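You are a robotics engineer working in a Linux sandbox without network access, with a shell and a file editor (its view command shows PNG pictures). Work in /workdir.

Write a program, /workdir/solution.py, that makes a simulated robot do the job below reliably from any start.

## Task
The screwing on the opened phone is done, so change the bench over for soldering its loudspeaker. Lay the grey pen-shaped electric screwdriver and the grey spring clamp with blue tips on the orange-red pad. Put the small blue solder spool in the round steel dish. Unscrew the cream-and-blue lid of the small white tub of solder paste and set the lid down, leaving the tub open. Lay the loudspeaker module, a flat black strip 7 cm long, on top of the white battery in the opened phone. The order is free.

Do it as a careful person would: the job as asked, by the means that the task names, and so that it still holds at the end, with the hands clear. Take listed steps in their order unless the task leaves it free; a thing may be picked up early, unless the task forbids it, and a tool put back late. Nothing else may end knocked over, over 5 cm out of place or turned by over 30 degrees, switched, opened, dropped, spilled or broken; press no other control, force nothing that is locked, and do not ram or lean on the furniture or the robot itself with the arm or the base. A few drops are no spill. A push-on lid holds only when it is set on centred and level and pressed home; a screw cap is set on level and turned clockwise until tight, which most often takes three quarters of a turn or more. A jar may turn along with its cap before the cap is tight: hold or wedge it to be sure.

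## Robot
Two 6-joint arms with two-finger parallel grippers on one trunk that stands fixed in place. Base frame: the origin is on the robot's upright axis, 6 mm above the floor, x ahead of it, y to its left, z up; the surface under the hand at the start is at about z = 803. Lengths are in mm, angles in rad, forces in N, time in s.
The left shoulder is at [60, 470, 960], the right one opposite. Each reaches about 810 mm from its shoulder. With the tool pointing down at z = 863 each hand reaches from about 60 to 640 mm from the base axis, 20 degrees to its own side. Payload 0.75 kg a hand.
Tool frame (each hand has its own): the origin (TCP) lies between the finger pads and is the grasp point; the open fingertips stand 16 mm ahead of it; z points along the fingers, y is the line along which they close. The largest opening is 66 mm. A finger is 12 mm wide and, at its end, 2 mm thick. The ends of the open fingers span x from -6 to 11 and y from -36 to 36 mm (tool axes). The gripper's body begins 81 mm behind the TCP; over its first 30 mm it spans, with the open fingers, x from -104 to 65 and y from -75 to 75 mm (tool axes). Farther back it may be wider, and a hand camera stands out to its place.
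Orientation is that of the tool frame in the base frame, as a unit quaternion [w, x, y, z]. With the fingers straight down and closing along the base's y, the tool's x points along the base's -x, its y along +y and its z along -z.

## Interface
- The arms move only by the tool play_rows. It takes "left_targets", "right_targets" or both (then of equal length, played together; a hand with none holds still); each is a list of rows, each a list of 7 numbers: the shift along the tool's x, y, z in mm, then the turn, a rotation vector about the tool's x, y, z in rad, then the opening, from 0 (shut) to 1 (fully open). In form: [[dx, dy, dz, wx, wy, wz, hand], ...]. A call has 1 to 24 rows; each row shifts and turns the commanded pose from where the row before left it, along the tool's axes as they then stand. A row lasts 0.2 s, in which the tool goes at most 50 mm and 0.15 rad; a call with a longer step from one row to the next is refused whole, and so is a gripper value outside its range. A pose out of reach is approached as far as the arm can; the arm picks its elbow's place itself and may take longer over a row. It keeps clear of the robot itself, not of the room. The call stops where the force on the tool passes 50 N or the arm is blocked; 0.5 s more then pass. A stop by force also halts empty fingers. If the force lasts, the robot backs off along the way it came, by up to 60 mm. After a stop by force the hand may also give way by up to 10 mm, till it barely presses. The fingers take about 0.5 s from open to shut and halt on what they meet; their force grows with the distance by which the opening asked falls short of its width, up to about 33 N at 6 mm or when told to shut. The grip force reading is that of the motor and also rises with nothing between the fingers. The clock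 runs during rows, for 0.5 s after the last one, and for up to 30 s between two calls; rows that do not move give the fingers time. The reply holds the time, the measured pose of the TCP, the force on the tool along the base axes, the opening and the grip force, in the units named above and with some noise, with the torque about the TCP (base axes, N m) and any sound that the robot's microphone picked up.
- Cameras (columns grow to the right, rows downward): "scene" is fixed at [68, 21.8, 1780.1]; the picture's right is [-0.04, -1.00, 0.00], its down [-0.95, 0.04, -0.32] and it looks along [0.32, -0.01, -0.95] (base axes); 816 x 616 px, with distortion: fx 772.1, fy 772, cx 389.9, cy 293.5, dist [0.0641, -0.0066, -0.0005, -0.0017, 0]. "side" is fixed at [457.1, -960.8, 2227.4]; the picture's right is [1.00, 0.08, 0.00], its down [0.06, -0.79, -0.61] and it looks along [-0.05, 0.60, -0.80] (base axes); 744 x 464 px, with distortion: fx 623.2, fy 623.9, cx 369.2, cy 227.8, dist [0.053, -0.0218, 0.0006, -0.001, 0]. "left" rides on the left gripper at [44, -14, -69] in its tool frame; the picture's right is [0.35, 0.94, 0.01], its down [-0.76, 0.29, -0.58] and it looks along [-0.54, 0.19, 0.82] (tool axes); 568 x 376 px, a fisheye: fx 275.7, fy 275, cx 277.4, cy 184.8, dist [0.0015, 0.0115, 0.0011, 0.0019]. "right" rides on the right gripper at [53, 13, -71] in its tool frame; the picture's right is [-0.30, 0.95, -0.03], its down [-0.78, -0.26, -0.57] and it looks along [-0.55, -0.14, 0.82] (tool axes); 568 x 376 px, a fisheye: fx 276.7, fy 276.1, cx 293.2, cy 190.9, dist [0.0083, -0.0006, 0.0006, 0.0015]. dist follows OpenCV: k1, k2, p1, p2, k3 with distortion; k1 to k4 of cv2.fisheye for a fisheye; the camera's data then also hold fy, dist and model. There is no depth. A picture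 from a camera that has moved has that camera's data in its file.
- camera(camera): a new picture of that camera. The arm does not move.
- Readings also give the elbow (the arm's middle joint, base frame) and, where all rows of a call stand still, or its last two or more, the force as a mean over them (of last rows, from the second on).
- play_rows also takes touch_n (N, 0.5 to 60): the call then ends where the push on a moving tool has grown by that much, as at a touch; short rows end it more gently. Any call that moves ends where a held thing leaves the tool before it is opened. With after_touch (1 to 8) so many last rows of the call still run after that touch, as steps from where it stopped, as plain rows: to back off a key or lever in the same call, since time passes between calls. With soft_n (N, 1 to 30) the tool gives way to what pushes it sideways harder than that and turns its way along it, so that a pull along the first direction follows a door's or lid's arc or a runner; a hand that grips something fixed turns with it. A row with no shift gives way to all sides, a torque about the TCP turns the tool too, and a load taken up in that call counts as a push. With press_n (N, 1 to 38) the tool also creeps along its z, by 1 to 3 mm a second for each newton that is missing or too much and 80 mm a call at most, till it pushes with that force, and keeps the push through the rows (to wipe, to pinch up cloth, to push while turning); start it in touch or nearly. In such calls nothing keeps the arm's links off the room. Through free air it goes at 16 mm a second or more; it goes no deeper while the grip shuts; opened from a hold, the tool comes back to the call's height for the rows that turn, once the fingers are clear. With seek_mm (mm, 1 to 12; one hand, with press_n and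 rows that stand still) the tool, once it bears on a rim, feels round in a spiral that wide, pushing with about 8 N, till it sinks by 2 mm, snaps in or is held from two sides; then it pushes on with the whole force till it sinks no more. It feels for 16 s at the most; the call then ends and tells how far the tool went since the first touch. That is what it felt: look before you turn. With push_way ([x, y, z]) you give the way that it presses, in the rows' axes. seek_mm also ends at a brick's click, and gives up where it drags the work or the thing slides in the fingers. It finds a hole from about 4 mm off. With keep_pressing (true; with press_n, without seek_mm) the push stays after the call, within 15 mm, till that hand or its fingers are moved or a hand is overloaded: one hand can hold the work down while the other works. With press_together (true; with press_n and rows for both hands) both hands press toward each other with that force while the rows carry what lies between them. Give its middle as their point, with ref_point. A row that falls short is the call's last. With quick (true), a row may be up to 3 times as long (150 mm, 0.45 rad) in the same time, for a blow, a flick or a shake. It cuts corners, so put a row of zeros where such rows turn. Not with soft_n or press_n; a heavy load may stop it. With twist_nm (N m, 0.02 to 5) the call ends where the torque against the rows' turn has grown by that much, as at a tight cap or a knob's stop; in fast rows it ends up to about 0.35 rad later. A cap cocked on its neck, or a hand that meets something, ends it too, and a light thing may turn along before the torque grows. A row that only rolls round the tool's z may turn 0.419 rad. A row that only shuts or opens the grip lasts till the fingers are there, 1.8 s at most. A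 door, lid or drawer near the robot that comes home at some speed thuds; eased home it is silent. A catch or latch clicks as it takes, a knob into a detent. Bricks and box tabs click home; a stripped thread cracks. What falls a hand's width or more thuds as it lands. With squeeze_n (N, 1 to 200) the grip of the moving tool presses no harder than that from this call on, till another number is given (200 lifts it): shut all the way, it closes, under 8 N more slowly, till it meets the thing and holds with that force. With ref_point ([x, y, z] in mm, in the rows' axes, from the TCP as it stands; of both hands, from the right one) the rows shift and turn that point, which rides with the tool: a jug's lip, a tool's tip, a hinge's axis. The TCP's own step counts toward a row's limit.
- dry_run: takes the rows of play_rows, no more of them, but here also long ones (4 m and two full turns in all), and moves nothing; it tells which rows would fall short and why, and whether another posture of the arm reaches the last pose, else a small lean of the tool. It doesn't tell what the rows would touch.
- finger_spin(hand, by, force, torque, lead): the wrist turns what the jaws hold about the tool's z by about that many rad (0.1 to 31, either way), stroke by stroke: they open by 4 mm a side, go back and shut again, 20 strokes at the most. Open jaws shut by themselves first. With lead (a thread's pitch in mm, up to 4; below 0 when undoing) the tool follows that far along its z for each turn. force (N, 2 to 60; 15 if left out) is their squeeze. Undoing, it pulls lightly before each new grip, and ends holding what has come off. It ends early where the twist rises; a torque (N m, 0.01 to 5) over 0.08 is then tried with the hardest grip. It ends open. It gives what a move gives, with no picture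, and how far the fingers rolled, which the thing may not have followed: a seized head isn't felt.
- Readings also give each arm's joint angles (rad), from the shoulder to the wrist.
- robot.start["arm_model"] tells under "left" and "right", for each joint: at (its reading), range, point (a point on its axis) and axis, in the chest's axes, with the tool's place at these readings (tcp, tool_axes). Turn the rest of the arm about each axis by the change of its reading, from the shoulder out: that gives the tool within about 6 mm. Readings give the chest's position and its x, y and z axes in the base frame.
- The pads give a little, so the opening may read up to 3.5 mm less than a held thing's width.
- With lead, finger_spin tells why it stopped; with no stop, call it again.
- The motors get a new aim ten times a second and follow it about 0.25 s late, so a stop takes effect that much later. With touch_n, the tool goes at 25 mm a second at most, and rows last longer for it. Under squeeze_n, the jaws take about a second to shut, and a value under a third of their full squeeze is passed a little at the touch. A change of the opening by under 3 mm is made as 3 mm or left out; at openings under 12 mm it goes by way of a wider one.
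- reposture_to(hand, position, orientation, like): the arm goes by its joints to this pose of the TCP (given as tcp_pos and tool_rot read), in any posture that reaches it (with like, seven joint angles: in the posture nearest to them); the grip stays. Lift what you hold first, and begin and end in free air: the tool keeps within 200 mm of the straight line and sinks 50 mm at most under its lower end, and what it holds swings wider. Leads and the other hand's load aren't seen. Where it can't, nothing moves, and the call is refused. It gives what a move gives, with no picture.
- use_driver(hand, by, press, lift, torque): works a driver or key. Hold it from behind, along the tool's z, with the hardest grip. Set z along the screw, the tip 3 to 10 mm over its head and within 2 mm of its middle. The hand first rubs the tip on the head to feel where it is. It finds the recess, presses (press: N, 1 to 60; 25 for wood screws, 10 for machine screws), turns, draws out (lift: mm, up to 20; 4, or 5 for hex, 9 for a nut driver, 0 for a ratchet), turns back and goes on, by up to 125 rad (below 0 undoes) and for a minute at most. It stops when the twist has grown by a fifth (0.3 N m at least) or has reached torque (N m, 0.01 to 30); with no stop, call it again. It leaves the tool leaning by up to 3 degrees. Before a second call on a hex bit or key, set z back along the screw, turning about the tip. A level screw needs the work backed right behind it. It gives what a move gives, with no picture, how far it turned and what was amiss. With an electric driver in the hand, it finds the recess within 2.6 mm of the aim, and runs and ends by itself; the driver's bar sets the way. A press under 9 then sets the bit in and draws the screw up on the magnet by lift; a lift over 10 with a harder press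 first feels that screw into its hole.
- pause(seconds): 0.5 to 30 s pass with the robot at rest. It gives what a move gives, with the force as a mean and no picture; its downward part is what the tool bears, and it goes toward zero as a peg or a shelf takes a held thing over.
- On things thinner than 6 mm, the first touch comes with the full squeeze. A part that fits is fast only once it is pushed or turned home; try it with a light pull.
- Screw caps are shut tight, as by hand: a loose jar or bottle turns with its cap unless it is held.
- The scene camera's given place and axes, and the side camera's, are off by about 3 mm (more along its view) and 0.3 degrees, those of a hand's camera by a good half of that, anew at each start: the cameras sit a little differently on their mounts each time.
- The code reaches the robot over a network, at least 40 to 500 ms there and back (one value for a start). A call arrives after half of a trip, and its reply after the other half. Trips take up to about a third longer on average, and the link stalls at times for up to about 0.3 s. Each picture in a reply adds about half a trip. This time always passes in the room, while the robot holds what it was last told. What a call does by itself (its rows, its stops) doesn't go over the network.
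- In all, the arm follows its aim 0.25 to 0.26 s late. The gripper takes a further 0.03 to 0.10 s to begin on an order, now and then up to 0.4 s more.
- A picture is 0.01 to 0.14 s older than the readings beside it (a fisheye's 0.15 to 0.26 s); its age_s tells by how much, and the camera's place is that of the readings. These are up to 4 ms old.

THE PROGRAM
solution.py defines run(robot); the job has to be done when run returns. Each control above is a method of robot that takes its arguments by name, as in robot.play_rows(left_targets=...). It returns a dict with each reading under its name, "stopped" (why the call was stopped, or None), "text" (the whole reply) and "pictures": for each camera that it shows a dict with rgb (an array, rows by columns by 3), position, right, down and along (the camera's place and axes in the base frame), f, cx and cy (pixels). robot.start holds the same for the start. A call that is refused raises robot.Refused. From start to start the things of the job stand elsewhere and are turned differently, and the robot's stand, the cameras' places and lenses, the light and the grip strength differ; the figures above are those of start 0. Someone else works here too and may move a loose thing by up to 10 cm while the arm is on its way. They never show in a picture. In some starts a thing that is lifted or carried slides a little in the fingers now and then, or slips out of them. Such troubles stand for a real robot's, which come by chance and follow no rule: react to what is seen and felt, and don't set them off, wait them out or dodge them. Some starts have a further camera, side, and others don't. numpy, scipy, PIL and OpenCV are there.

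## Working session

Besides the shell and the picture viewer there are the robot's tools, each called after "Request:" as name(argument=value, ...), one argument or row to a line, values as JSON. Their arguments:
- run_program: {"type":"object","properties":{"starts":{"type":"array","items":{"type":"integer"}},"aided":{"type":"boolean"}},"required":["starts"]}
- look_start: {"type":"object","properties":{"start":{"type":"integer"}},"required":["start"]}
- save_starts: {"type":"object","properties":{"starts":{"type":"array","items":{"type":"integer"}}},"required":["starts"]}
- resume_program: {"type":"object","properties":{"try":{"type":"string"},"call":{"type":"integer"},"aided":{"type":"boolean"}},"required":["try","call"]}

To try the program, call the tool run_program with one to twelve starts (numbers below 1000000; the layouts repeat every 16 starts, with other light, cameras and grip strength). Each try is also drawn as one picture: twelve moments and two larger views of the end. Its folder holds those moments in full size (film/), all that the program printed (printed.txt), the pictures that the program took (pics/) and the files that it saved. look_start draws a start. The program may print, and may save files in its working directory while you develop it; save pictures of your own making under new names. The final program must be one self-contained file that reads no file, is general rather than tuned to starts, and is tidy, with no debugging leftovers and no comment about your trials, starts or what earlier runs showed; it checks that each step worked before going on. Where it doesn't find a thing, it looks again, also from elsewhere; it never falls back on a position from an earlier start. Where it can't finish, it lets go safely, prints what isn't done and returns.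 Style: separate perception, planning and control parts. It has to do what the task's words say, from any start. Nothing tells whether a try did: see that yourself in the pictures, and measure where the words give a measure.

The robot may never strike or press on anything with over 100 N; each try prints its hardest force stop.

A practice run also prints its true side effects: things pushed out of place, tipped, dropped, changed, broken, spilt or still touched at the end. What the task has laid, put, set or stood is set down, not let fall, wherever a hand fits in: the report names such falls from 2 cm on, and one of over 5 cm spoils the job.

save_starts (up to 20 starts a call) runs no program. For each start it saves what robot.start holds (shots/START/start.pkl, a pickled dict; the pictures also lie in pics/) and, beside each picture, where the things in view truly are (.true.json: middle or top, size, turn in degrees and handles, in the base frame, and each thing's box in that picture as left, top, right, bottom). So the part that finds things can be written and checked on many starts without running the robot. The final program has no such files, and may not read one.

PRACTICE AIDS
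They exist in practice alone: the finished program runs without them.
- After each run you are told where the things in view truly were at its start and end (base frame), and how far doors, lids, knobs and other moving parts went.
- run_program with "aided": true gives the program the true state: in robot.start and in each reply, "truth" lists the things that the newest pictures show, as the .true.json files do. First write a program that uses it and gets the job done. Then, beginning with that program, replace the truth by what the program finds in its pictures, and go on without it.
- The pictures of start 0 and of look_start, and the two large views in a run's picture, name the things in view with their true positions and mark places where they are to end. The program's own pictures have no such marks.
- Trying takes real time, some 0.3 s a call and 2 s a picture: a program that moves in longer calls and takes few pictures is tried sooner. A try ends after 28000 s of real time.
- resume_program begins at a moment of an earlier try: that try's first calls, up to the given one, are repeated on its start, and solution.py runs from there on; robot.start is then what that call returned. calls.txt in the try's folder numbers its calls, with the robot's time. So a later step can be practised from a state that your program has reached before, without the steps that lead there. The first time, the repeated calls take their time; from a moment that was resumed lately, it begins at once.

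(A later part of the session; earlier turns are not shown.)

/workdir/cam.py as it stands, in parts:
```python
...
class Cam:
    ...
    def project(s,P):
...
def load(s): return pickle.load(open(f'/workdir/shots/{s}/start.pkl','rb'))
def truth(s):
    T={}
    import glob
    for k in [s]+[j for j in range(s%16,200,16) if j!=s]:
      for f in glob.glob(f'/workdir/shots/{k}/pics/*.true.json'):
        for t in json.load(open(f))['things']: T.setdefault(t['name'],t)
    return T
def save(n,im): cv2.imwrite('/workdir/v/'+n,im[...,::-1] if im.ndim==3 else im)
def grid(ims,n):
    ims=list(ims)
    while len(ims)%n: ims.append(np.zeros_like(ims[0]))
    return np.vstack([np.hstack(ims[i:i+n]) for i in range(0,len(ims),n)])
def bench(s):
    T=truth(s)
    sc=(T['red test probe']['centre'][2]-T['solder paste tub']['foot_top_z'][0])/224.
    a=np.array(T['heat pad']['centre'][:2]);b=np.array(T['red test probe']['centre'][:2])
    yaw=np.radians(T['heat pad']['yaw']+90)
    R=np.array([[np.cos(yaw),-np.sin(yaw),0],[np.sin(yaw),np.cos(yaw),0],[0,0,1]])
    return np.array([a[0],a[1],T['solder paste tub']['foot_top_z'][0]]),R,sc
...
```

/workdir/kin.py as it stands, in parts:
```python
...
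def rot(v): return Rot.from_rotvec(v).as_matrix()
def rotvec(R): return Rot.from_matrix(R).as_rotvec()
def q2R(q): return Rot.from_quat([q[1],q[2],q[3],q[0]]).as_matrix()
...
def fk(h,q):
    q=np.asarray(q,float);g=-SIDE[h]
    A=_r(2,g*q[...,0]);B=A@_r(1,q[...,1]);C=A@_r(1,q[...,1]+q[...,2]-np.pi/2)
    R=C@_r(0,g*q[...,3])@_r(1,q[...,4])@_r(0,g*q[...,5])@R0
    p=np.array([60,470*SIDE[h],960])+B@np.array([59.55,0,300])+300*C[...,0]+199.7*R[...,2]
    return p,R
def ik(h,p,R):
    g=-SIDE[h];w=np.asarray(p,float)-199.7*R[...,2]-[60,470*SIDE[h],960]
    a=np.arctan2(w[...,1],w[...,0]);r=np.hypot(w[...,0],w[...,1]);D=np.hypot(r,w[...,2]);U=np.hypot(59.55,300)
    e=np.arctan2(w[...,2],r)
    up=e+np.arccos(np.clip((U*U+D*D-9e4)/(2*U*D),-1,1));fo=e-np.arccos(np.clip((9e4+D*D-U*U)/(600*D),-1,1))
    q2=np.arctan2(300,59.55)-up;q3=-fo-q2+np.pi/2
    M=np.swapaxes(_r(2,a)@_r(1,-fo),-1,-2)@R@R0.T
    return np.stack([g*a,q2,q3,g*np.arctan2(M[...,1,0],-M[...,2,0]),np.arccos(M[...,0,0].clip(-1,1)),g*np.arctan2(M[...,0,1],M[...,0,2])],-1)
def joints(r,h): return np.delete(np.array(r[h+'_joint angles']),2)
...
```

Request:
run_program(
  starts=[0,6,2],
  aided=true,
)

```text
start 0: the program ran to its end; ended at 56 s after 47 calls; force stops 0; side effects: none; picture: runs/003_start0/film.png
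truly, at the start (base frame, mm): electric screwdriver middle [413.0, -95.0, 812.0], turned -80.0 degrees; heat pad middle [545.0, -15.0, 819.0], turned -87.0 degrees; solder spool middle [339.0, 233.0, 816.0], turned -147.0 degrees; parts dish top [338.0, 329.0, 805.0], turned -74.0 degrees; solder paste tub middle [358.0, 116.0, 812.0], turned -82.0 degrees; loudspeaker module middle [373.0, 86.0, 805.0], turned 2.0 degrees; phone battery middle [349.0, -10.0, 810.0], turned -84.0 degrees; spring clamp middle [348.0, -240.0, 810.0], turned -2.0 degrees; red test probe middle [402.0, 81.0, 1027.0], turned 107.0 degrees; flat screwdriver middle [455.0, 326.0, 829.0], turned -84.0 degrees; hex bolt middle [404.0, 212.0, 809.0], turned -78.0 degrees; microscope head middle [446.0, 92.0, 1156.0], slid to -0.0 (shut -21.0, open 21.0); phone screw middle [326.0, -103.0, 811.0], turned -84.0 degrees; phone screw middle [322.0, -63.0, 811.0], turned -84.0 degrees; tighten button middle [414.0, -92.0, 822.0], slid to -0.0 (shut 0.0, open 1.0); wire offcut middle [388.0, 242.0, 804.0], turned -103.0 degrees
truly, at the end (base frame, mm): electric screwdriver middle [413.0, -95.0, 812.0], turned -80.0 degrees; heat pad middle [545.0, -15.0, 819.0], turned -87.0 degrees; solder spool middle [339.0, 233.0, 816.0], turned -147.0 degrees; parts dish top [338.0, 329.0, 805.0], turned -74.0 degrees; solder paste tub middle [358.0, 116.0, 812.0], turned -82.0 degrees; loudspeaker module middle [373.0, 86.0, 805.0], turned 2.0 degrees; phone battery middle [349.0, -10.0, 810.0], turned -84.0 degrees; spring clamp middle [348.0, -240.0, 810.0], turned -2.0 degrees; hex bolt middle [404.0, 212.0, 809.0], turned -78.0 degrees; wire offcut middle [388.0, 242.0, 804.0], turned -103.0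 degrees; loosen button middle [416.0, -108.0, 822.0], slid to -0.0 (shut 0.0, open 1.0); tighten button middle [414.0, -92.0, 822.0], slid to -0.0 (shut 0.0, open 1.0); plastic washer middle [382.0, 183.0, 804.0], turned -69.0 degrees; lint-free wipe middle [361.0, -182.0, 806.0], its own corners [[315.0, -151.0, 803.0], [323.0, -223.0, 803.0], [408.0, -212.0, 803.0], [400.0, -145.0, 803.0]], 100% lying open; padded envelope middle [356.0, -43.0, 804.0], turned -99.0 degrees; opened phone middle [350.0, -23.0, 810.0], turned -84.0 degrees
truly, parts that move: microscope head slides from -21 (shut) to 21 (open) mm: -0 at the start, -0 to -0 on the way, -0 at the end; tighten button slides from 0 (shut) to 1 (open) mm: -0 at the start, -0 to -0 on the way, -0 at the end; spray trigger turns from 0 (shut) to 22 (open) degrees: -0 at the start, -0 to -0 on the way, -0 at the end; pliers arm turns from 0 (shut) to 28 (open) degrees: -0 at the start, -0 to -0 on the way, -0 at the end; clamp arm turns from 0 (shut) to 26 (open) degrees: -0 at the start, -0 to -0 on the way, -0 at the end; loosen button slides from 0 (shut) to 1 (open) mm: -0 at the start, -0 to -0 on the way, -0 at the end
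[ 0.628  0.25   1.414 -0.001  1.491  0.628] [0.627 0.25  1.414 0.002 1.491 0.625]
[ 0.939  0.445  1.101 -0.002  1.609  0.939] [ 0.939  0.445  1.1   -0.002  1.611  0.939]
 0.040 [38 19 27 36 33 37] [38 23 30 34 38 38]
 0.040 [39 21 30 36 37 38] [38 23 30 37 41 39]
 0.035 [39 21 30 33 35 38] [38 23 31 37 41 37]
 0.030 [34 21 29 31 29 37] [32 24 31 34 38 32]
 0.025 [30 22 31 27 26 28] [28 23 28 28 30 30]
 0.020 [24 21 25 25 20 24] [21 24 28 25 29 24]
 0.015 [20 22 20 17 15 17] [16 24 16 19 16 15]
 0.010 [11 21 19 17 15  9] [12 24 14 15 12 12]
 0.005 [ 6 21 10  9  3  2] [ 6 23  9 11  9  8]
 0.000 [ 3 21  8  0  3  3] [ 2 22  0  4  2 -1]
-0.040 [-37 -19 -32 -35 -35 -39] [-37 -19 -42 -35 -37 -35]
-0.040 [-37 -20 -33 -37 -36 -38] [-38 -20 -43 -35 -38 -36]
-0.035 [-37 -20 -33 -32 -37 -41] [-38 -19 -43 -35 -38 -36]
-0.030 [-35 -20 -34 -32 -38 -38] [-33 -19 -43 -31 -40 -33]
-0.025 [-27 -20 -34 -31 -33 -25] [-25 -20 -44 -29 -39 -28]
-0.020 [-23 -20 -29 -24 -28 -23] [-21 -20 -42 -26 -31 -19]
-0.015 [-19 -21 -24 -18 -18 -20] [-16 -18 -27 -19 -16 -14]
-0.010 [-14 -21 -19 -10 -17 -17] [-11 -19 -28 -10 -16 -14]
-0.005 [ -7 -20 -14  -8 -14  -9] [ -7 -18 -22  -8 -10  -2]
 0.000 [ -3 -15  -7  -4  -5  -3] [ -3 -19 -16  -1  -6  -2]

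start 6: the program ran to its end; ended at 39 s after 47 calls; force stops 0; side effects: none; picture: runs/003_start6/film.png
truly, at the start (base frame, mm): electric screwdriver middle [383.0, -176.0, 706.0], turned -89.0 degrees; heat pad middle [508.0, -125.0, 712.0], turned -97.0 degrees; solder spool middle [357.0, 57.0, 709.0], turned 78.0 degrees; parts dish top [376.0, 227.0, 699.0], turned -88.0 degrees; solder paste tub middle [348.0, 104.0, 706.0], turned -110.0 degrees; loudspeaker module middle [373.0, -14.0, 699.0], turned -7.0 degrees; phone battery middle [339.0, -93.0, 704.0], turned -93.0 degrees; spring clamp middle [307.0, -291.0, 703.0], turned -11.0 degrees; red test probe middle [398.0, -22.0, 893.0], turned 89.0 degrees; microscope head middle [438.0, -19.0, 1006.0], slid to -0.0 (shut -19.0, open 19.0); focus knob middle [515.0, 8.0, 1006.0], turned to -0.0 degrees (shut -150.0, open 150.0); tub lid middle [348.0, 104.0, 715.0], turned -66.0 degrees; flat screwdriver middle [477.0, 182.0, 721.0], turned -93.0 degrees; wire offcut middle [410.0, 162.0, 698.0], turned -171.0 degrees; hex bolt middle [409.0, 99.0, 703.0], turned -38.0 degrees; parts dish middle [376.0, 227.0, 706.0], turned -88.0 degrees
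truly, at the end (base frame, mm): electric screwdriver middle [383.0, -176.0, 706.0], turned -89.0 degrees; heat pad middle [508.0, -125.0, 712.0], turned -97.0 degrees; solder spool middle [357.0, 57.0, 709.0], turned 78.0 degrees; parts dish top [376.0, 227.0, 699.0], turned -88.0 degrees; solder paste tub middle [348.0, 104.0, 706.0], turned -110.0 degrees; loudspeaker module middle [373.0, -14.0, 699.0], turned -7.0 degrees; phone battery middle [339.0, -93.0, 704.0], turned -93.0 degrees; spring clamp middle [307.0, -291.0, 703.0], turned -11.0 degrees; tub lid middle [348.0, 104.0, 715.0], turned -66.0 degrees; loosen button middle [384.0, -187.0, 715.0], slid to -0.0 (shut 0.0, open 1.0); tighten button middle [384.0, -172.0, 715.0], slid to -0.0 (shut 0.0, open 1.0); lint-free wipe middle [326.0, -243.0, 700.0], its own corners [[290.0, -211.0, 698.0], [288.0, -273.0, 698.0], [362.0, -275.0, 698.0], [365.0, -216.0, 698.0]], 100% lying open; hex bolt middle [409.0, 99.0, 703.0], turned -38.0 degrees; wire offcut middle [410.0, 162.0, 698.0], turned -171.0 degrees; padded envelope middle [341.0, -123.0, 699.0], turned -108.0 degrees; plastic washer middle [410.0, 73.0, 699.0], turned -85.0 degrees
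truly, parts that move: microscope head slides from -19 (shut) to 19 (open) mm: -0 at the start, -0 to -0 on the way, -0 at the end; focus knob turns from -150 (shut) to 150 (open) degrees: -0 at the start, -0 to -0 on the way, -0 at the end; spray trigger turns from 0 (shut) to 22 (open) degrees: -0 at the start, -0 to -0 on the way, -0 at the end; pliers arm turns from 0 (shut) to 28 (open) degrees: -0 at the start, -0 to -0 on the way, -0 at the end; clamp arm turns from 0 (shut) to 26 (open) degrees: -0 at the start, -0 to -0 on the way, -0 at the end; loosen button slides from 0 (shut) to 1 (open) mm: -0 at the start, -0 to -0 on the way, -0 at the end; tighten button slides from 0 (shut) to 1 (open) mm: -0 at the start, -0 to -0 on the way, -0 at the end; tweezers leg turns from 0 (shut) to 4 (open) degrees: -0 at the start, -0 to -0 on the way, -0 at the end
[ 0.758  0.355  1.472 -0.     1.328  0.756] [0.757 0.354 1.473 0.    1.328 0.756]
[0.61  0.119 1.767 0.002 1.269 0.609] [0.609 0.119 1.765 0.002 1.271 0.609]
  >> left hand out of reach, approached as far as the arm can: row 6 (row 6: joint 6 at its end (1 is at the shoulder); short by 7.0 mm and 0.105 rad)
 0.040 [ 30  48  44  38  32 -73] [37 29 35 32 40 38]
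 0.040 [ 30  48  44  38  32 -71] [38 30 36 30 42 49]
 0.035 [ 28  49  46  40  34 -76] [36 31 37 31 44 34]
 0.030 [ 26  47  43  36  25 -78] [33 30 37 27 36 32]
 0.025 [ 21  48  44  30  24 -86] [27 30 36 25 34 29]
 0.020 [ 16  48  42  24  21 -90] [22 29 27 19 24 22]
 0.015 [ 13  48  33  17  10 -88] [16 29 28 15 25 18]
 0.010 [   3   49   32   20    9 -102] [12 30 20  9 15 18]
 0.005 [   1   49   26    9    3 -103] [ 7 29 16  6 13  8]
 0.000 [  -6   48   23    9    1 -112] [ 0 25 11  4  6 -5]
-0.040 [ -48   13   -7  -21  -36 -160] [-39 -17 -29 -32 -31 -43]
-0.040 [ -49   12   -9  -19  -38 -163] [-41 -18 -32 -32 -32 -45]
-0.035 [ -49   12   -8  -21  -39 -163] [-39 -18 -33 -34 -34 -39]
-0.030 [ -45   12   -8  -17  -39 -156] [-33 -19 -33 -33 -26 -31]
-0.025 [ -38   12   -8  -17  -33 -148] [-30 -17 -31 -27 -24 -27]
-0.020 [ -33   12   -6  -11  -26 -139] [-25 -18 -24 -24 -21 -25]
-0.015 [ -27   12   -1  -12  -22 -135] [-19 -17 -17 -24 -11 -11]
-0.010 [ -21   12   -2   -8  -22 -124] [-11 -17 -16 -24 -10  -2]
-0.005 [ -16   13    6    0  -15 -122] [ -8 -16 -12 -10  -6  -5]
 0.000 [ -13   12    8    6   -8 -120] [ -1 -11  -5 -10   5   1]

start 2: the program ran to its end; ended at 43 s after 47 calls; force stops 0; side effects: none; picture: runs/003_start2/film.png
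truly, at the start (base frame, mm): electric screwdriver middle [372.0, -131.0, 749.0], turned -79.0 degrees; heat pad middle [492.0, -55.0, 755.0], turned -87.0 degrees; solder spool middle [315.0, 94.0, 753.0], turned 77.0 degrees; parts dish top [301.0, 259.0, 742.0], turned -79.0 degrees; solder paste tub middle [301.0, 140.0, 749.0], turned -81.0 degrees; loudspeaker module middle [332.0, 34.0, 742.0], turned 3.0 degrees; phone battery middle [312.0, -53.0, 747.0], turned -83.0 degrees; spring clamp middle [315.0, -264.0, 746.0], turned -1.0 degrees; red test probe middle [360.0, 31.0, 946.0], turned 113.0 degrees; focus knob middle [475.0, 83.0, 1064.0], turned to -0.0 degrees (shut -150.0, open 150.0); microscope head middle [400.0, 41.0, 1064.0], slid to -0.0 (shut -19.0, open 19.0); flat screwdriver middle [404.0, 256.0, 765.0], turned -83.0 degrees; sprung jaw middle [408.0, 210.0, 752.0], slid to -0.0 (shut 0.0, open 14.0); loosen button middle [375.0, -143.0, 758.0], slid to -0.0 (shut 0.0, open 1.0); hex bolt middle [386.0, 150.0, 746.0], turned -79.0 degrees; tighten button middle [372.0, -127.0, 758.0], slid to -0.0 (shut 0.0, open 1.0)
truly, at the end (base frame, mm): electric screwdriver middle [372.0, -131.0, 749.0], turned -79.0 degrees; heat pad middle [492.0, -55.0, 755.0], turned -87.0 degrees; solder spool middle [315.0, 94.0, 753.0], turned 77.0 degrees; parts dish top [301.0, 259.0, 742.0], turned -79.0 degrees; solder paste tub middle [301.0, 140.0, 749.0], turned -81.0 degrees; loudspeaker module middle [332.0, 34.0, 742.0], turned 3.0 degrees; phone battery middle [312.0, -53.0, 747.0], turned -83.0 degrees; spring clamp middle [315.0, -264.0, 746.0], turned -1.0 degrees; tub lid middle [301.0, 140.0, 759.0], turned -81.0 degrees; wire offcut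 middle [360.0, 156.0, 741.0], turned -132.0 degrees; loosen button middle [375.0, -143.0, 758.0], slid to -0.0 (shut 0.0, open 1.0); tighten button middle [372.0, -127.0, 758.0], slid to -0.0 (shut 0.0, open 1.0); plastic washer middle [355.0, 131.0, 742.0], turned -75.0 degrees; lint-free wipe middle [326.0, -211.0, 743.0], its own corners [[283.0, -184.0, 741.0], [292.0, -249.0, 741.0], [369.0, -237.0, 741.0], [360.0, -176.0, 741.0]], 100% lying open; hex bolt middle [386.0, 150.0, 746.0], turned -79.0 degrees; padded envelope middle [319.0, -84.0, 741.0], turned -98.0 degrees
truly, parts that move: focus knob turns from -150 (shut) to 150 (open) degrees: -0 at the start, -0 to -0 on the way, -0 at the end; microscope head slides from -19 (shut) to 19 (open) mm: -0 at the start, -0 to -0 on the way, -0 at the end; sprung jaw slides from 0 (shut) to 14 (open) mm: -0 at the start, -0 to -0 on the way, -0 at the end; loosen button slides from 0 (shut) to 1 (open) mm: -0 at the start, -0 to -0 on the way, -0 at the end; tighten button slides from 0 (shut) to 1 (open) mm: -0 at the start, -0 to -0 on the way, -0 at the end; spray trigger turns from 0 (shut) to 22 (open) degrees: -0 at the start, -0 to -0 on the way, -0 at the end; pliers arm turns from 0 (shut) to 28 (open) degrees: -0 at the start, -0 to -0 on the way, -0 at the end; clamp arm turns from 0 (shut) to 26 (open) degrees: -0 at the start, -0 to -0 on the way, -0 at the end
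[ 0.739  0.252  1.467 -0.002  1.432  0.737] [ 0.738  0.253  1.466 -0.002  1.433  0.737]
[ 0.747  0.284  1.394 -0.001  1.478  0.747] [0.747 0.284 1.393 0.    1.478 0.747]
  >> left hand out of reach, approached as far as the arm can: row 6 (row 6: joint 6 at its end (1 is at the shoulder); short by 8.0 mm and 0.105 rad)
 0.040 [ 31  50  40  34  18 -64] [37 28 34 31 37 38]
 0.040 [ 32  53  43  36  23 -65] [39 31 36 31 36 41]
 0.035 [ 29  53  45  37  26 -71] [37 30 36 31 36 39]
 0.030 [ 28  53  44  28  19 -70] [34 31 37 24 37 37]
 0.025 [ 21  52  42  26  15 -78] [25 30 34 25 31 27]
 0.020 [ 14  52  38  27  10 -88] [22 30 30 17 23 28]
 0.015 [ 11  53  39  20  11 -92] [19 31 27  8 24 22]
 0.010 [  4  53  32  20   4 -99] [15 30 23  5 20 18]
 0.005 [  -1   52   21   16   -9 -106] [11 29 14  1 11 18]
 0.000 [  -8   51   22    6   -8 -108] [ 4 25 10 -6  7 10]
-0.040 [ -46   13  -14  -24  -48 -150] [-33 -15 -26 -40 -27 -28]
-0.040 [ -48   12  -14  -24  -48 -152] [-34 -15 -27 -44 -27 -26]
-0.035 [ -45   12  -14  -26  -50 -150] [-32 -15 -27 -42 -30 -25]
-0.030 [ -41   12  -14  -26  -49 -145] [-28 -17 -29 -41 -31 -25]
-0.025 [ -36   12  -14  -15  -43 -141] [-28 -16 -29 -27 -22 -27]
-0.020 [ -34   13  -10   -9  -38 -144] [-21 -15 -28 -27 -22 -20]
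-0.015 [ -26   12   -5   -9  -32 -128] [-14 -15 -20 -25 -14  -9]
-0.010 [ -18   12   -2  -10  -30 -120] [-13 -15 -20 -14 -14  -9]
-0.005 [ -15   12    7   -2  -18 -115] [ -8 -16 -10 -13  -8  -6]
 0.000 [  -8   13    9    3  -16 -111] [ -3 -10  -2  -1   0  -3]
```

```bash
cd /workdir; cat > t6.py <<'E'
from cam import *
from kin import *
np.set_printoptions(suppress=True,linewidth=200,precision=3)
def jac(h,q):
    p,R=fk(h,q);P,RR=fk(h,q+np.eye(6)*1e-5)
    return np.vstack([((P-p)/1e-5/1000).T,(rotvec(RR@R.T)/1e-5).T])
for s in [0,6,2]:
  L=pickle.load(open(f'runs/003_start{s}/log.pkl','rb'))
  for h in ['right']+['left']*(s==0):
    E=[];T=[];N=[]
    for n,k,r in L:
        if 'cmd' not in r: continue
        q=joints(r,h);qc=ik(h,*r['cmd'][h]);tau=jac(h,q).T@np.r_[r[h+'_force'],r[h+'_torque']]
        p,R=fk(h,q)
        N.append(np.r_[p-r[h+'_tcp_pos'],1000*rotvec(R@q2R(r[h+'_tool_rot']).T)])
        E.append(qc-q);T.append(tau)
        if s==2 and len(E)<20: print((1000*(qc-q)).round(),tau.round(2),r[h+'_force'],q)
    E=np.array(E);T=np.array(T)
    print(s,h,'noise',np.mean(N,0),np.std(N,0))
    fit=np.array([np.polyfit(E[:,j],T[:,j],1) for j in range(6)])
    print('kp',fit[:,0],'off',fit[:,1],'res',(T-E*fit[:,0]-fit[:,1]).std(0))
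E
python3 t6.py
cat > t7.py <<'E'
from cam import *
from kin import *
from scipy.optimize import least_squares
np.set_printoptions(suppress=True,linewidth=200,precision=1)
L=pickle.load(open(f'runs/002_start0/log.pkl','rb'))
ims=[p['rgb'] for n,k,r in L[1:] for c,p in r['pictures'].items() if c in('left','right')]
f=lambda a:cv2.resize(a,None,fx=4,fy=4,interpolation=cv2.INTER_CUBIC)
save('h.jpg',np.hstack([f(ims[8][60:190,150:290]),f(ims[12][40:170,190:330]),cv2.resize(ims[15],(786,520))]))
E
python3 t7.py
```

```text
0 right noise [-0.084  0.048  0.118 -0.099  0.582  0.829] [0.299 0.293 0.2   1.384 1.09  0.959]
kp [ -38.362   38.342 -447.159  -16.544   92.152   -4.506] off [ 0.016  0.666 -2.288 -0.019  0.116  0.007] res [0.283 1.198 2.841 0.181 2.829 0.047]
0 left noise [-0.024 -0.111  0.204 -0.331  0.234 -1.051] [0.226 0.242 0.26  1.231 1.323 0.998]
kp [ -43.568   11.189 -556.938  -34.162   68.359   -9.187] off [ 0.005  0.501 -0.214 -0.043  0.088  0.028] res [0.225 0.887 1.685 0.173 2.386 0.056]
6 right noise [-0.174 -0.015  0.088 -0.158  0.788  0.775] [0.301 0.23  0.279 1.124 1.277 1.201]
kp [ -66.277   17.797 -523.692  -13.553  254.943   -5.321] off [0.073 0.529 1.271 0.048 1.195 0.009] res [0.271 0.972 1.52  0.187 1.881 0.094]
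[  2. -14.   2.  -7.   3.   3.] [ 0.21 -0.02 -3.58  0.1  -2.72  0.03] [11.6, 0.9, 1.0] [-0.002 -0.269  2.002  0.007  1.417 -0.003]
[ 7. 21.  6. -7. -8. 12.] [-0.12 -1.81 -1.99  0.01  0.05  0.02] [1.5, 0.6, 7.1] [ 0.597 -0.058  2.213  0.007  0.967  0.592]
[  4.  15. -12.   0.   4.   4.] [-0.56  1.35  4.96 -0.1   2.41  0.03] [-7.7, -11.7, 0.1] [0.895 0.374 1.859 0.    0.901 0.895]
[ -0.  11. -13.  -2.  11.   6.] [ 0.26  1.47  5.7  -0.01  3.35 -0.07] [-13.8, -12.7, 1.1] [0.764 0.606 1.454 0.002 1.073 1.456]
[  1. -33.  17.   2. -10.   3.] [ 0.13 -0.11 -5.42  0.03 -3.38 -0.03] [12.8, 13.7, -6.0] [ 0.808  0.604  1.628 -0.002  0.935  2.377]
[ -6. -26.  18.   3.  -9.   1.] [ 0.46  0.23 -4.22  0.1  -2.33 -0.05] [9.3, 9.7, -5.8] [ 0.717  0.284  2.143 -0.003  0.731  2.979]
[  1.   8.  -5.   3.  -7. -11.] [-0.87  0.05  3.13  0.35  2.03  0.12] [-4.6, -8.4, 3.5] [ 1.045  0.311  2.025 -0.492  0.689  1.421]
[-5. 10. -1. 10.  1. -7.] [ 0.16  1.07  4.74 -0.01  2.41 -0.04] [-8.8, -10.6, 0.8] [ 0.904  0.379  1.848 -0.01   0.904  0.906]
[ 4. 10. -5.  9.  3.  2.] [-0.1   1.23  5.04 -0.31  2.52 -0.1 ] [-8.2, -12.2, 0.8] [0.935 0.419 1.812 0.031 0.942 0.937]
[ 2.  8. -3.  7.  3.  0.] [-0.23  1.25  5.13 -0.29  2.59 -0.08] [-8.1, -12.6, 0.9] [0.937 0.421 1.81  0.033 0.942 0.939]
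[-1.  3.  2.  2. -2. -1.] [ 0.48 -0.17  1.16  0.14  0.99 -0.01] [-3.1, -2.4, 2.2] [0.935 0.421 1.81  0.033 0.942 0.935]
[-5. -2.  7.  6. -9. -5.] [0.28 0.15 1.34 0.15 0.87 0.01] [-2.9, -2.8, 1.1] [0.934 0.421 1.81  0.024 0.944 0.934]
[-1. -7.  9.  1. -5. -1.] [ 0.4  -1.29 -3.26  0.1  -1.32 -0.06] [4.6, 7.6, 1.3] [0.925 0.421 1.813 0.024 0.935 0.925]
[ -3. -12.  12.   3.  -5.  -6.] [-0.02 -1.06 -3.81  0.15 -1.77  0.07] [6.5, 8.9, 0.0] [0.922 0.421 1.815 0.017 0.93  0.925]
[ -2. -15.  12.   5.  -9.  -4.] [ 0.13 -0.75 -4.42  0.23 -2.28  0.08] [7.8, 11.1, -1.6] [0.916 0.419 1.82  0.01  0.929 0.918]
[ -4. -20.  11.   5.  -8.  -7.] [ 0.26 -0.19 -4.2   0.23 -2.37  0.05] [7.8, 11.4, -3.2] [0.913 0.419 1.826 0.005 0.923 0.916]
[ -5. -23.   9.   3.  -5. -12.] [ 0.23  0.35 -4.53  0.21 -2.8   0.07] [9.1, 12.9, -5.3] [0.909 0.417 1.833 0.002 0.915 0.916]
[ -3. -25.   9.   3.  -8.  -7.] [ 0.06  0.02 -4.8   0.17 -2.81  0.08] [9.7, 12.8, -4.5] [ 0.902  0.414  1.838 -0.003  0.913  0.906]
[ -7. -25.  14.   0. -16. -10.] [ 0.29  0.44 -4.82  0.19 -2.97  0.08] [10.4, 13.3, -5.6] [ 0.866  0.374  1.873 -0.04   0.881  0.869]
2 right noise [ 0.009 -0.061 -0.044  0.003  0.765  0.106] [0.288 0.224 0.31  1.129 1.139 1.363]
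kp [ -57.62    16.287 -425.437  -15.825  265.726   -5.614] off [-0.042  0.646  1.285  0.054  0.765 -0.021] res [0.27  1.052 1.729 0.186 1.574 0.064]
```

View /workdir/v/h.jpg

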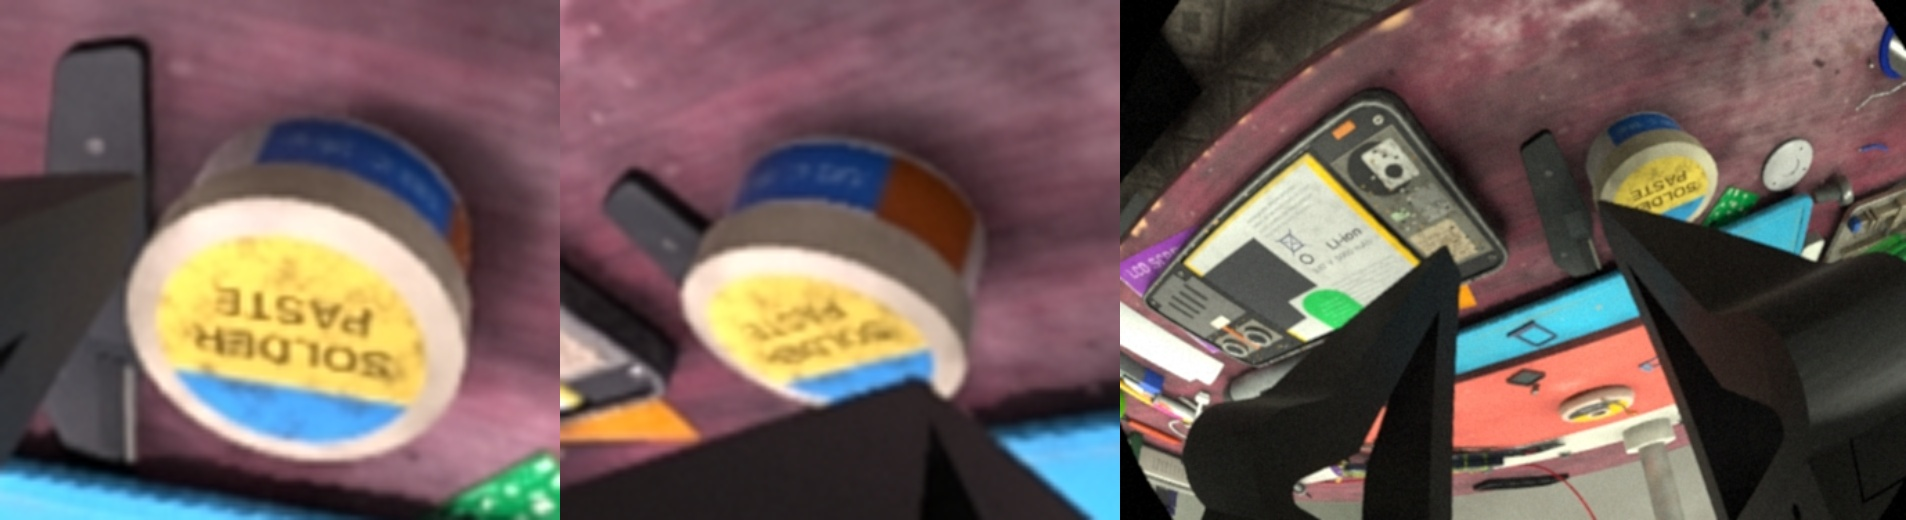

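```bash
cd /workdir; cat > t6.py <<'E'
from cam import *
from kin import *
np.set_printoptions(suppress=True,linewidth=200,precision=2)
def jac(h,q,back=0):
    p,R=fk(h,q);P,RR=fk(h,q+np.eye(6)*1e-5);p=p-back*R[:,2];P=P-back*RR[:,:,2]
    return np.vstack([((P-p)/1e-5/1000).T,(rotvec(RR@R.T)/1e-5).T])
for s in [0,6,2]:
  L=pickle.load(open(f'runs/003_start{s}/log.pkl','rb'))
  for h in ['right']+['left']*(s==0):
   for mode in range(3):
    E=[];T=[]
    for n,k,r in L:
        if 'cmd' not in r: continue
        q=joints(r,h);qc=ik(h,*r['cmd'][h])
        tau=jac(h,q,[0,199.7,0][mode]).T@(np.r_[r[h+'_force'],0,0,0] if mode<2 else np.r_[0,0,0,r[h+'_torque']])
        E.append(qc-q);T.append(tau)
    E=np.array(E);T=np.array(T);J=range(3) if mode<2 else range(3,6)
    fit=np.array([np.polyfit(T[:,j],E[:,j],1) for j in J])
    print(s,h,mode,'kp',1/fit[:,0],'off',1000*fit[:,1],'res',1000*(E[:,J]-T[:,J]*fit[:,0]-fit[:,1]).std(0))
E
python3 t6.py
cat > t7.py <<'E'
from cam import *
from kin import *
import copy,sys
from scipy.optimize import least_squares
np.set_printoptions(suppress=True,linewidth=200,precision=1)
def shifted(c,x):
    d=copy.copy(c);d.pos=c.pos+x[:3];d.R=c.R@rot(x[3:]/1000).T;return d
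def sample(c,P,img):
    uv=c.project(P).astype(np.float32);return cv2.remap(img,uv[...,0],uv[...,1],cv2.INTER_LINEAR)
def feat(im):
    a=np.log(im.astype(np.float32)+12);return cv2.GaussianBlur(a,(0,0),1)-cv2.GaussianBlur(a,(0,0),5)
def inbox(P,t,m=0):
    a=np.radians(t['yaw']);d=P[...,:2]-t['centre'][:2]
    return (abs(d@[np.cos(a),np.sin(a)])<t['size'][0]/2+m)&(abs(d@[-np.sin(a),np.cos(a)])<t['size'][1]/2+m)
D=[];ims=[]
for s in [0,6,2]:
  L=pickle.load(open(f'runs/003_start{s}/log.pkl','rb'));T=truth(s);o,_,sc=bench(s);b=T['phone battery']['centre']
  S=Cam(L[2][2]['pictures']['scene'])
  X,Y=np.meshgrid(np.arange(b[0]+300,b[0]-70,-1.),np.arange(b[1]+420,b[1]-400,-1.),indexing='ij');P=np.stack([X,Y,X*0+o[2]+8],-1)
  im=sample(S,P,S.rgb).astype(float)
  mat=(im[...,2]>1.4*im[...,0])&(im[...,1]>1.3*im[...,0]);pad=(im[...,0]>1.7*im[...,2])&(im[...,0]>150)
  H=np.zeros(X.shape);dl=lambda m:cv2.dilate(cv2.morphologyEx(m.astype(np.uint8),cv2.MORPH_OPEN,np.ones((9,9))),np.ones((5,5)))>0
  H[dl(mat)]=10*sc;H[dl(pad)]=13*sc
  ph=dict(T['phone battery']);ph['size']=[171*sc,80*sc];ph['centre']=np.array(ph['centre'])+[0,-13,0];H[inbox(P,ph,2)]=11*sc
  P[...,2]=o[2]+cv2.GaussianBlur(H,(0,0),1.5)
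  A=sample(S,P,S.rgb);FA=feat(A)
  for n,k,r in L[3:]:
    if n=='play_rows': last=r;continue
    h=k['camera'];c0=Cam(r['pictures'][h]);x=np.zeros(6)
    valid=cv2.erode((cv2.blur(c0.rgb.max(2),(15,15))>40).astype(np.uint8),np.ones((9,9)))
    for it,(w,sr) in enumerate([(20,22),(14,7),(10,3),(10,2)]):
        c=shifted(c0,x);B=sample(c,P,cv2.GaussianBlur(c.rgb,(0,0),.8));FB=feat(B);V=sample(c,P,valid)
        Q=[];U=[]
        for i in range(w+sr,X.shape[0]-w-sr,12):
          for j in range(w+sr,X.shape[1]-w-sr,12):
            if V[i-w:i+w+1,j-w:j+w+1].mean()<.95 or np.hypot(*(P[i,j,:2]-c.pos[:2]))>1.3*(c.pos[2]-o[2]): continue
            m=cv2.matchTemplate(FA[i-w-sr:i+w+sr+1,j-w-sr:j+w+sr+1],FB[i-w:i+w+1,j-w:j+w+1],cv2.TM_CCOEFF_NORMED)
            a,bb=np.unravel_index(m.argmax(),m.shape)
            if m[a,bb]<.55 or min(a,bb)==0 or max(a,bb)==2*sr: continue
            da=.5*(m[a-1,bb]-m[a+1,bb])/(m[a-1,bb]+m[a+1,bb]-2*m[a,bb]);db=.5*(m[a,bb-1]-m[a,bb+1])/(m[a,bb-1]+m[a,bb+1]-2*m[a,bb])
            Q.append(P[i,j]-[a-sr+da,bb-sr+db,0]);U.append(c.R@(P[i,j]-c.pos))
        Q=np.array(Q);U=np.array(U)
        def res(x):
            c=shifted(c0,x);d=U@c.R;hit=c.pos+d*((Q[:,2]-c.pos[2])/d[:,2])[:,None]
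            return np.r_[(hit-Q)[:,:2].ravel(),x[:3]/30,x[3:]/200]
        f=least_squares(res,x,loss='cauchy',f_scale=[3,1,.5,.4][it]);x=f.x
    c=shifted(c0,x);p=np.array(last[h+'_tcp_pos']);R=q2R(last[h+'_tool_rot']);dR=rot(x[3:]/1000)
    pt=c.pos+dR@(p-c0.pos);q=ik(h,p,R);dq=ik(h,pt,dR@R)-q
    D.append((s,h,q,dq))
    D[-1]+=(f"{s} {h[0]} n{len(Q)} med{np.median(abs(f.fun)):.2f} tcp {pt-p} deg {np.degrees(x[3:]/1000)} dq {(dq*1000).round()} q {q}",)
    if s==0: ims.append((A//2+B//2)[100:])
for d in sorted(D,key=lambda d:d[:2]): print(d[-1])
save('h.jpg',grid(ims[:6],2))
E
python3 t7.py
```

```text
0 right 0 kp [-195.39  230.44 -730.95] off [ 0.36 -3.41 -5.46] res [ 3.08 13.64  4.85]
0 right 1 kp [-203.69 -152.74 -256.9 ] off [ 0.42  3.23 -4.65] res [3.15 4.19 3.68]
0 right 2 kp [-37.31 -72.56 -23.07] off [-2.15 -0.58  1.34] res [3.64 4.04 4.64]
0 left 0 kp [-154.85  348.32 -684.  ] off [ 0.13 -0.69 -0.59] res [ 2.68 14.52  2.63]
0 left 1 kp [-137.91 -146.51 -292.64] off [-0.18  3.09 -0.04] res [2.63 2.81 2.67]
0 left 2 kp [-64.66 -75.54 -23.03] off [-0.67  1.27  2.52] res [3.15 3.48 3.84]
6 right 0 kp [-225.    249.87 -635.16] off [ 0.71 -6.23  2.32] res [ 2.17 12.76  2.68]
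6 right 1 kp [-226.13 -132.4  -286.52] off [ 0.73 -1.19  2.68] res [2.17 3.27 2.56]
6 right 2 kp [-51.45 -73.22 -50.86] off [ 1.78 -4.11  0.51] res [5.26 2.87 5.72]
2 right 0 kp [-153.66  278.43 -551.84] off [-0.7  -7.53  2.96] res [ 2.67 14.1   3.62]
2 right 1 kp [-138.41 -132.78 -250.06] off [-0.62 -0.36  3.67] res [2.64 4.82 3.78]
2 right 2 kp [-75.99 -74.91 -28.32] off [ 3.18 -3.09 -2.69] res [4.01 3.52 5.04]
0 l n149 med0.43 tcp [-2.5  3.8 -2.5] deg [-0.6  1.  -2.9] dq [-16.  -4.  14.  18.   0. -74.] q [ 0.6 -0.   2.   0.   1.2  0.6]
0 l n139 med0.27 tcp [-4.7  3.5 -2.4] deg [-0.7  0.4 -3. ] dq [ -6. -14.  30.  15. -17. -66.] q [0.7 0.2 1.9 0.  1.1 0.7]
0 l n79 med0.23 tcp [-3.9  2.9 -1.5] deg [-1.   1.7 -2.7] dq [-16.  -4.  13.  39.   3. -84.] q [ 0.7  0.3  1.9 -0.   1.   1.4]
0 l n96 med0.16 tcp [-5.2  1.3 -2.5] deg [ 0.1  0.1 -2.8] dq [  6.  -7.  21.   1. -12. -43.] q [ 0.8  0.3  1.8 -0.   1.   2.3]
0 l n90 med0.35 tcp [-2.5  1.6 -2.7] deg [-0.7  1.2 -3.2] dq [-10.   0.  10.  25.  -1. -77.] q [ 0.8  0.2  1.8 -0.   1.1  3. ]
0 l n63 med0.47 tcp [-3.2  4.2 -1.4] deg [-0.5  2.6 -3.2] dq [ -25.  -15.   16.   59.  -14. -116.] q [ 0.9  0.2  2.  -0.4  0.9  1.5]
0 l n134 med0.23 tcp [-5.2  3.6 -2.3] deg [-0.6  0.  -3. ] dq [ -3. -18.  35.  11. -24. -61.] q [ 0.7  0.2  1.9 -0.   1.   0.7]
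0 l n124 med0.23 tcp [-5.3  3.2 -2. ] deg [-0.7  0.2 -3. ] dq [ -3. -17.  33.  13. -21. -63.] q [0.7 0.2 1.9 0.  1.1 0.7]
0 l n136 med0.25 tcp [-5.   3.6 -2.2] deg [-0.6  0.1 -3. ] dq [ -4. -17.  33.  13. -21. -63.] q [ 0.7  0.2  1.9 -0.   1.   0.7]
0 r n296 med0.38 tcp [-5.7  0.8 -1.9] deg [ 3.1  1.2 -0.4] dq [-21. -20.  32.  60. -26. -36.] q [0.6 0.  1.9 0.  1.2 0.6]
0 r n174 med0.21 tcp [-3.7  0.4 -0.1] deg [ 2.7  3.2 -0.5] dq [-26.  -6.  13.  80.  -5. -47.] q [0.9 0.4 1.5 0.  1.2 0.9]
0 r n126 med0.34 tcp [-4.   1.3 -1.8] deg [2.6 2.2 0.1] dq [-15. -11.  27.  60. -19. -26.] q [0.8 0.7 1.  0.  1.4 1.5]
0 r n62 med0.27 tcp [-3.9  0.7 -1.6] deg [ 2.9  3.6 -0.3] dq [-25.   1.   7.  85.   2. -52.] q [0.8 0.7 1.3 0.  1.2 2.4]
0 r n69 med0.45 tcp [-5.1 -1.5 -3.9] deg [ 4.6  1.2 -0.8] dq [-33. -26.  58.  93. -67. -74.] q [0.7 0.3 1.9 0.  1.  3. ]
0 r n146 med0.25 tcp [-4.4 -2.5 -2.6] deg [ 2.   3.  -0.7] dq [-22. -13.  18.  77. -19. -42.] q [ 1.   0.3  1.7 -0.4  0.9  1.2]
0 r n186 med0.22 tcp [-3.9  0.4 -0.1] deg [ 2.7  3.1 -0.5] dq [-24.  -8.  15.  78.  -8. -45.] q [ 0.9  0.4  1.5 -0.   1.2  0.9]
0 r n167 med0.23 tcp [-4.2  0.6 -0.1] deg [ 2.7  3.  -0.6] dq [-23.  -8.  15.  76.  -8. -43.] q [0.9 0.5 1.5 0.  1.2 0.9]
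0 r n178 med0.23 tcp [-3.7  0.1 -0.2] deg [ 2.7  3.2 -0.5] dq [-26.  -7.  14.  80.  -6. -47.] q [ 0.9  0.4  1.5 -0.   1.2  0.9]
2 l n79 med0.69 tcp [ -3.3  -1.4 -13.8] deg [ 0.9 -3.8 -4.6] dq [ 45.   2.  55. -72. -93.   8.] q [0.7 0.  2.1 0.  1.  0.7]
2 l n74 med0.45 tcp [ 2.   0.3 -5.1] deg [-3.3 -0.4 -4.5] dq [ -23.  -10.   40.   50.  -77. -135.] q [ 0.9  0.3  1.9 -0.   0.9  0.9]
2 l n51 med0.32 tcp [ 3.7 -4.  -2.7] deg [-2.1  2.3 -4.4] dq [ -28.   20.  -23.   76.    5. -157.] q [ 0.9  0.4  1.9 -0.   0.8  1.6]
2 l n28 med0.35 tcp [  0.7  -9.4 -12.4] deg [ 4.7 -3.6 -1.9] dq [  58.   62.  -57. -127.   30.  105.] q [ 0.9  0.5  1.8 -0.   0.9  2.5]
2 l n49 med0.44 tcp [ 5.5 -4.9 -4.3] deg [-0.8  1.7 -4.4] dq [ -18.   33.  -38.   38.   15. -118.] q [ 0.9  0.4  1.8 -0.   0.9  3.1]
2 l n47 med0.34 tcp [ 4.7 -5.7 -1.1] deg [-0.9  3.7 -4.9] dq [ -39.    8.  -29.  108.  -20. -206.] q [ 1.   0.4  2.  -0.5  0.7  1.7]
2 l n67 med0.41 tcp [ 2.6 -0.9 -5.9] deg [-3.3 -0.3 -4.7] dq [ -23.   -2.   32.   54.  -74. -142.] q [0.9 0.4 1.9 0.  0.9 0.8]
2 l n70 med0.18 tcp [ 1.5 -4.6 -1.7] deg [-1.1  0.3 -4.5] dq [ -3.  10. -10.  21. -10. -96.] q [0.9 0.4 1.9 0.  0.9 0.8]
2 l n69 med0.43 tcp [ 2.9 -1.  -5.9] deg [-3.2  0.2 -4.5] dq [ -26.    2.   24.   60.  -61. -146.] q [0.9 0.4 1.9 0.  0.9 0.7]
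2 r n264 med0.34 tcp [-0.8 -4.4  2.8] deg [ 0.9  2.5 -1.1] dq [-36.   2. -12.  44.  39. -40.] q [ 0.6 -0.1  2.2  0.   1.   0.6]
2 r n150 med0.31 tcp [ 3.4 -6.   1.8] deg [ 0.6  3.9 -1.2] dq [-45.   9. -21.  73.  50. -66.] q [0.9 0.4 1.9 0.  0.9 0.9]
2 r n106 med0.31 tcp [ 1.  -4.9  1. ] deg [ 0.   2.7 -1. ] dq [-22.  11. -24.  36.  47. -20.] q [0.8 0.6 1.5 0.  1.1 1.5]
2 r n70 med0.27 tcp [ 0.6 -4.5  1.7] deg [ 0.   2.9 -1. ] dq [-24.   8. -21.  42.  48. -31.] q [ 0.8  0.6  1.6 -0.   0.9  2.4]
2 r n76 med0.43 tcp [ 3.9 -3.9  1.2] deg [ 0.2  5.4 -1.6] dq [-53.  32. -57.  84.  96. -86.] q [ 0.7  0.3  2.1 -0.   0.7  3. ]
2 r n80 med0.31 tcp [  6.2 -10.4   0.4] deg [ 0.2  3.6 -2.2] dq [ -54.   -4.  -13.  106.   22. -100.] q [ 1.   0.3  2.  -0.5  0.7  1.4]
2 r n151 med0.29 tcp [ 3.3 -6.1  1.6] deg [ 0.6  3.9 -1.2] dq [-45.   8. -20.  73.  48. -67.] q [ 0.9  0.4  1.8 -0.   0.9  0.9]
2 r n134 med0.31 tcp [ 3.2 -5.8  1.9] deg [ 0.7  4.  -1.3] dq [-46.   9. -21.  75.  50. -68.] q [ 0.9  0.4  1.8 -0.   0.9  0.9]
2 r n149 med0.29 tcp [ 3.  -6.   1.7] deg [ 0.6  3.8 -1.3] dq [-44.   8. -20.  71.  48. -63.] q [ 0.9  0.4  1.8 -0.   0.9  0.9]
6 l n140 med0.30 tcp [-3.9 -0.   5.4] deg [-0.8 -2.5 -7.5] dq [ 17. -40.  40. -24. -42. -98.] q [0.8 0.3 2.  0.  0.9 0.8]
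6 l n125 med0.28 tcp [-7.  -3.8  3.7] deg [-1.3 -2.2 -7.7] dq [ 24. -32.  45. -18. -56. -97.] q [ 0.9  0.5  1.7 -0.   0.9  0.9]
6 l n77 med0.22 tcp [-7.3 -6.3  3.3] deg [-0.8 -2.6 -8.4] dq [ 33. -25.  37. -36. -53. -87.] q [ 0.9  0.6  1.7 -0.   0.8  1.6]
6 l n71 med0.24 tcp [-5.2 -5.3  3.1] deg [-0.9 -1.9 -8.6] dq [  22.  -21.   30.  -20.  -43. -115.] q [ 0.9  0.7  1.6 -0.   0.9  2.5]
6 l n36 med0.35 tcp [ 6.7 -9.1 -8.7] deg [ 5.   2.1 -6.6] dq [  14.   98. -149.  -36.  142.  -81.] q [0.9 0.6 1.6 0.  0.9 3.1]
6 l n56 med0.19 tcp [-11.7 -11.    3.4] deg [-0.3 -1.4 -7.8] dq [ 40. -24.  39. -51. -55. -43.] q [ 1.   0.6  1.8 -0.5  0.7  1.7]
6 l n128 med0.30 tcp [-7.2 -4.4  0.9] deg [-0.8 -2.7 -7.2] dq [ 30. -24.  44. -34. -60. -73.] q [0.9 0.6 1.7 0.  0.8 0.8]
6 l n92 med0.28 tcp [-5.7 -6.3  2.1] deg [-0.9 -1.2 -7.5] dq [  22.  -14.   18.   -9.  -29. -103.] q [0.9 0.6 1.7 0.  0.9 0.8]
6 l n136 med0.31 tcp [-6.9 -4.6  2. ] deg [-1.1 -2.3 -7.7] dq [ 26. -26.  43. -23. -57. -92.] q [0.9 0.6 1.7 0.  0.8 0.8]
6 r n187 med0.30 tcp [ 3.6 -1.1 -3.7] deg [-2.2  2.4  5.1] dq [  3.  46. -45. -24.  53. -70.] q [0.4 0.1 2.3 0.  0.8 0.4]
6 r n141 med0.30 tcp [ 1.5 -1.5 -5.1] deg [-1.8  1.3  5.2] dq [ -2.  30. -31. -10.  39. -85.] q [ 0.8  0.4  1.9 -0.   0.8  0.8]
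6 r n59 med0.37 tcp [ 1.1  0.1 -9.7] deg [-2.9  1.8  5. ] dq [  8.  52. -62. -25.  65. -67.] q [ 0.7  0.7  1.5 -0.   1.   1.4]
6 r n48 med0.25 tcp [-3.2  0.3 -5.3] deg [-2.7  0.8  5.5] dq [ 19.  27. -29. -39.  43. -51.] q [ 0.7  0.7  1.7 -0.   0.8  2.3]
6 r n32 med0.36 tcp [  0.5   2.9 -12.2] deg [-4.   1.4  4.4] dq [ 35.  64. -55. -78.  51.  22.] q [0.6 0.4 2.2 0.  0.6 2.8]
6 r n88 med0.30 tcp [ 4.7  1.8 -3.5] deg [-2.4  0.4  4.6] dq [  -5.   23.  -28.   12.   15. -107.] q [ 0.9  0.4  2.1 -0.6  0.5  1.4]
6 r n145 med0.30 tcp [ 1.2 -0.1 -5.4] deg [-2.1  1.   5.2] dq [  5.  32. -34. -20.  40. -73.] q [ 0.8  0.4  1.9 -0.   0.8  0.8]
6 r n120 med0.31 tcp [ 0.7 -0.2 -5.7] deg [-1.6  1.6  5.2] dq [  1.  33. -36.  -6.  42. -85.] q [0.8 0.5 1.9 0.  0.8 0.8]
6 r n145 med0.27 tcp [ 1.4 -0.6 -5.5] deg [-1.8  1.3  5.2] dq [  0.  32. -33. -10.  38. -84.] q [ 0.8  0.4  1.9 -0.   0.8  0.8]
```

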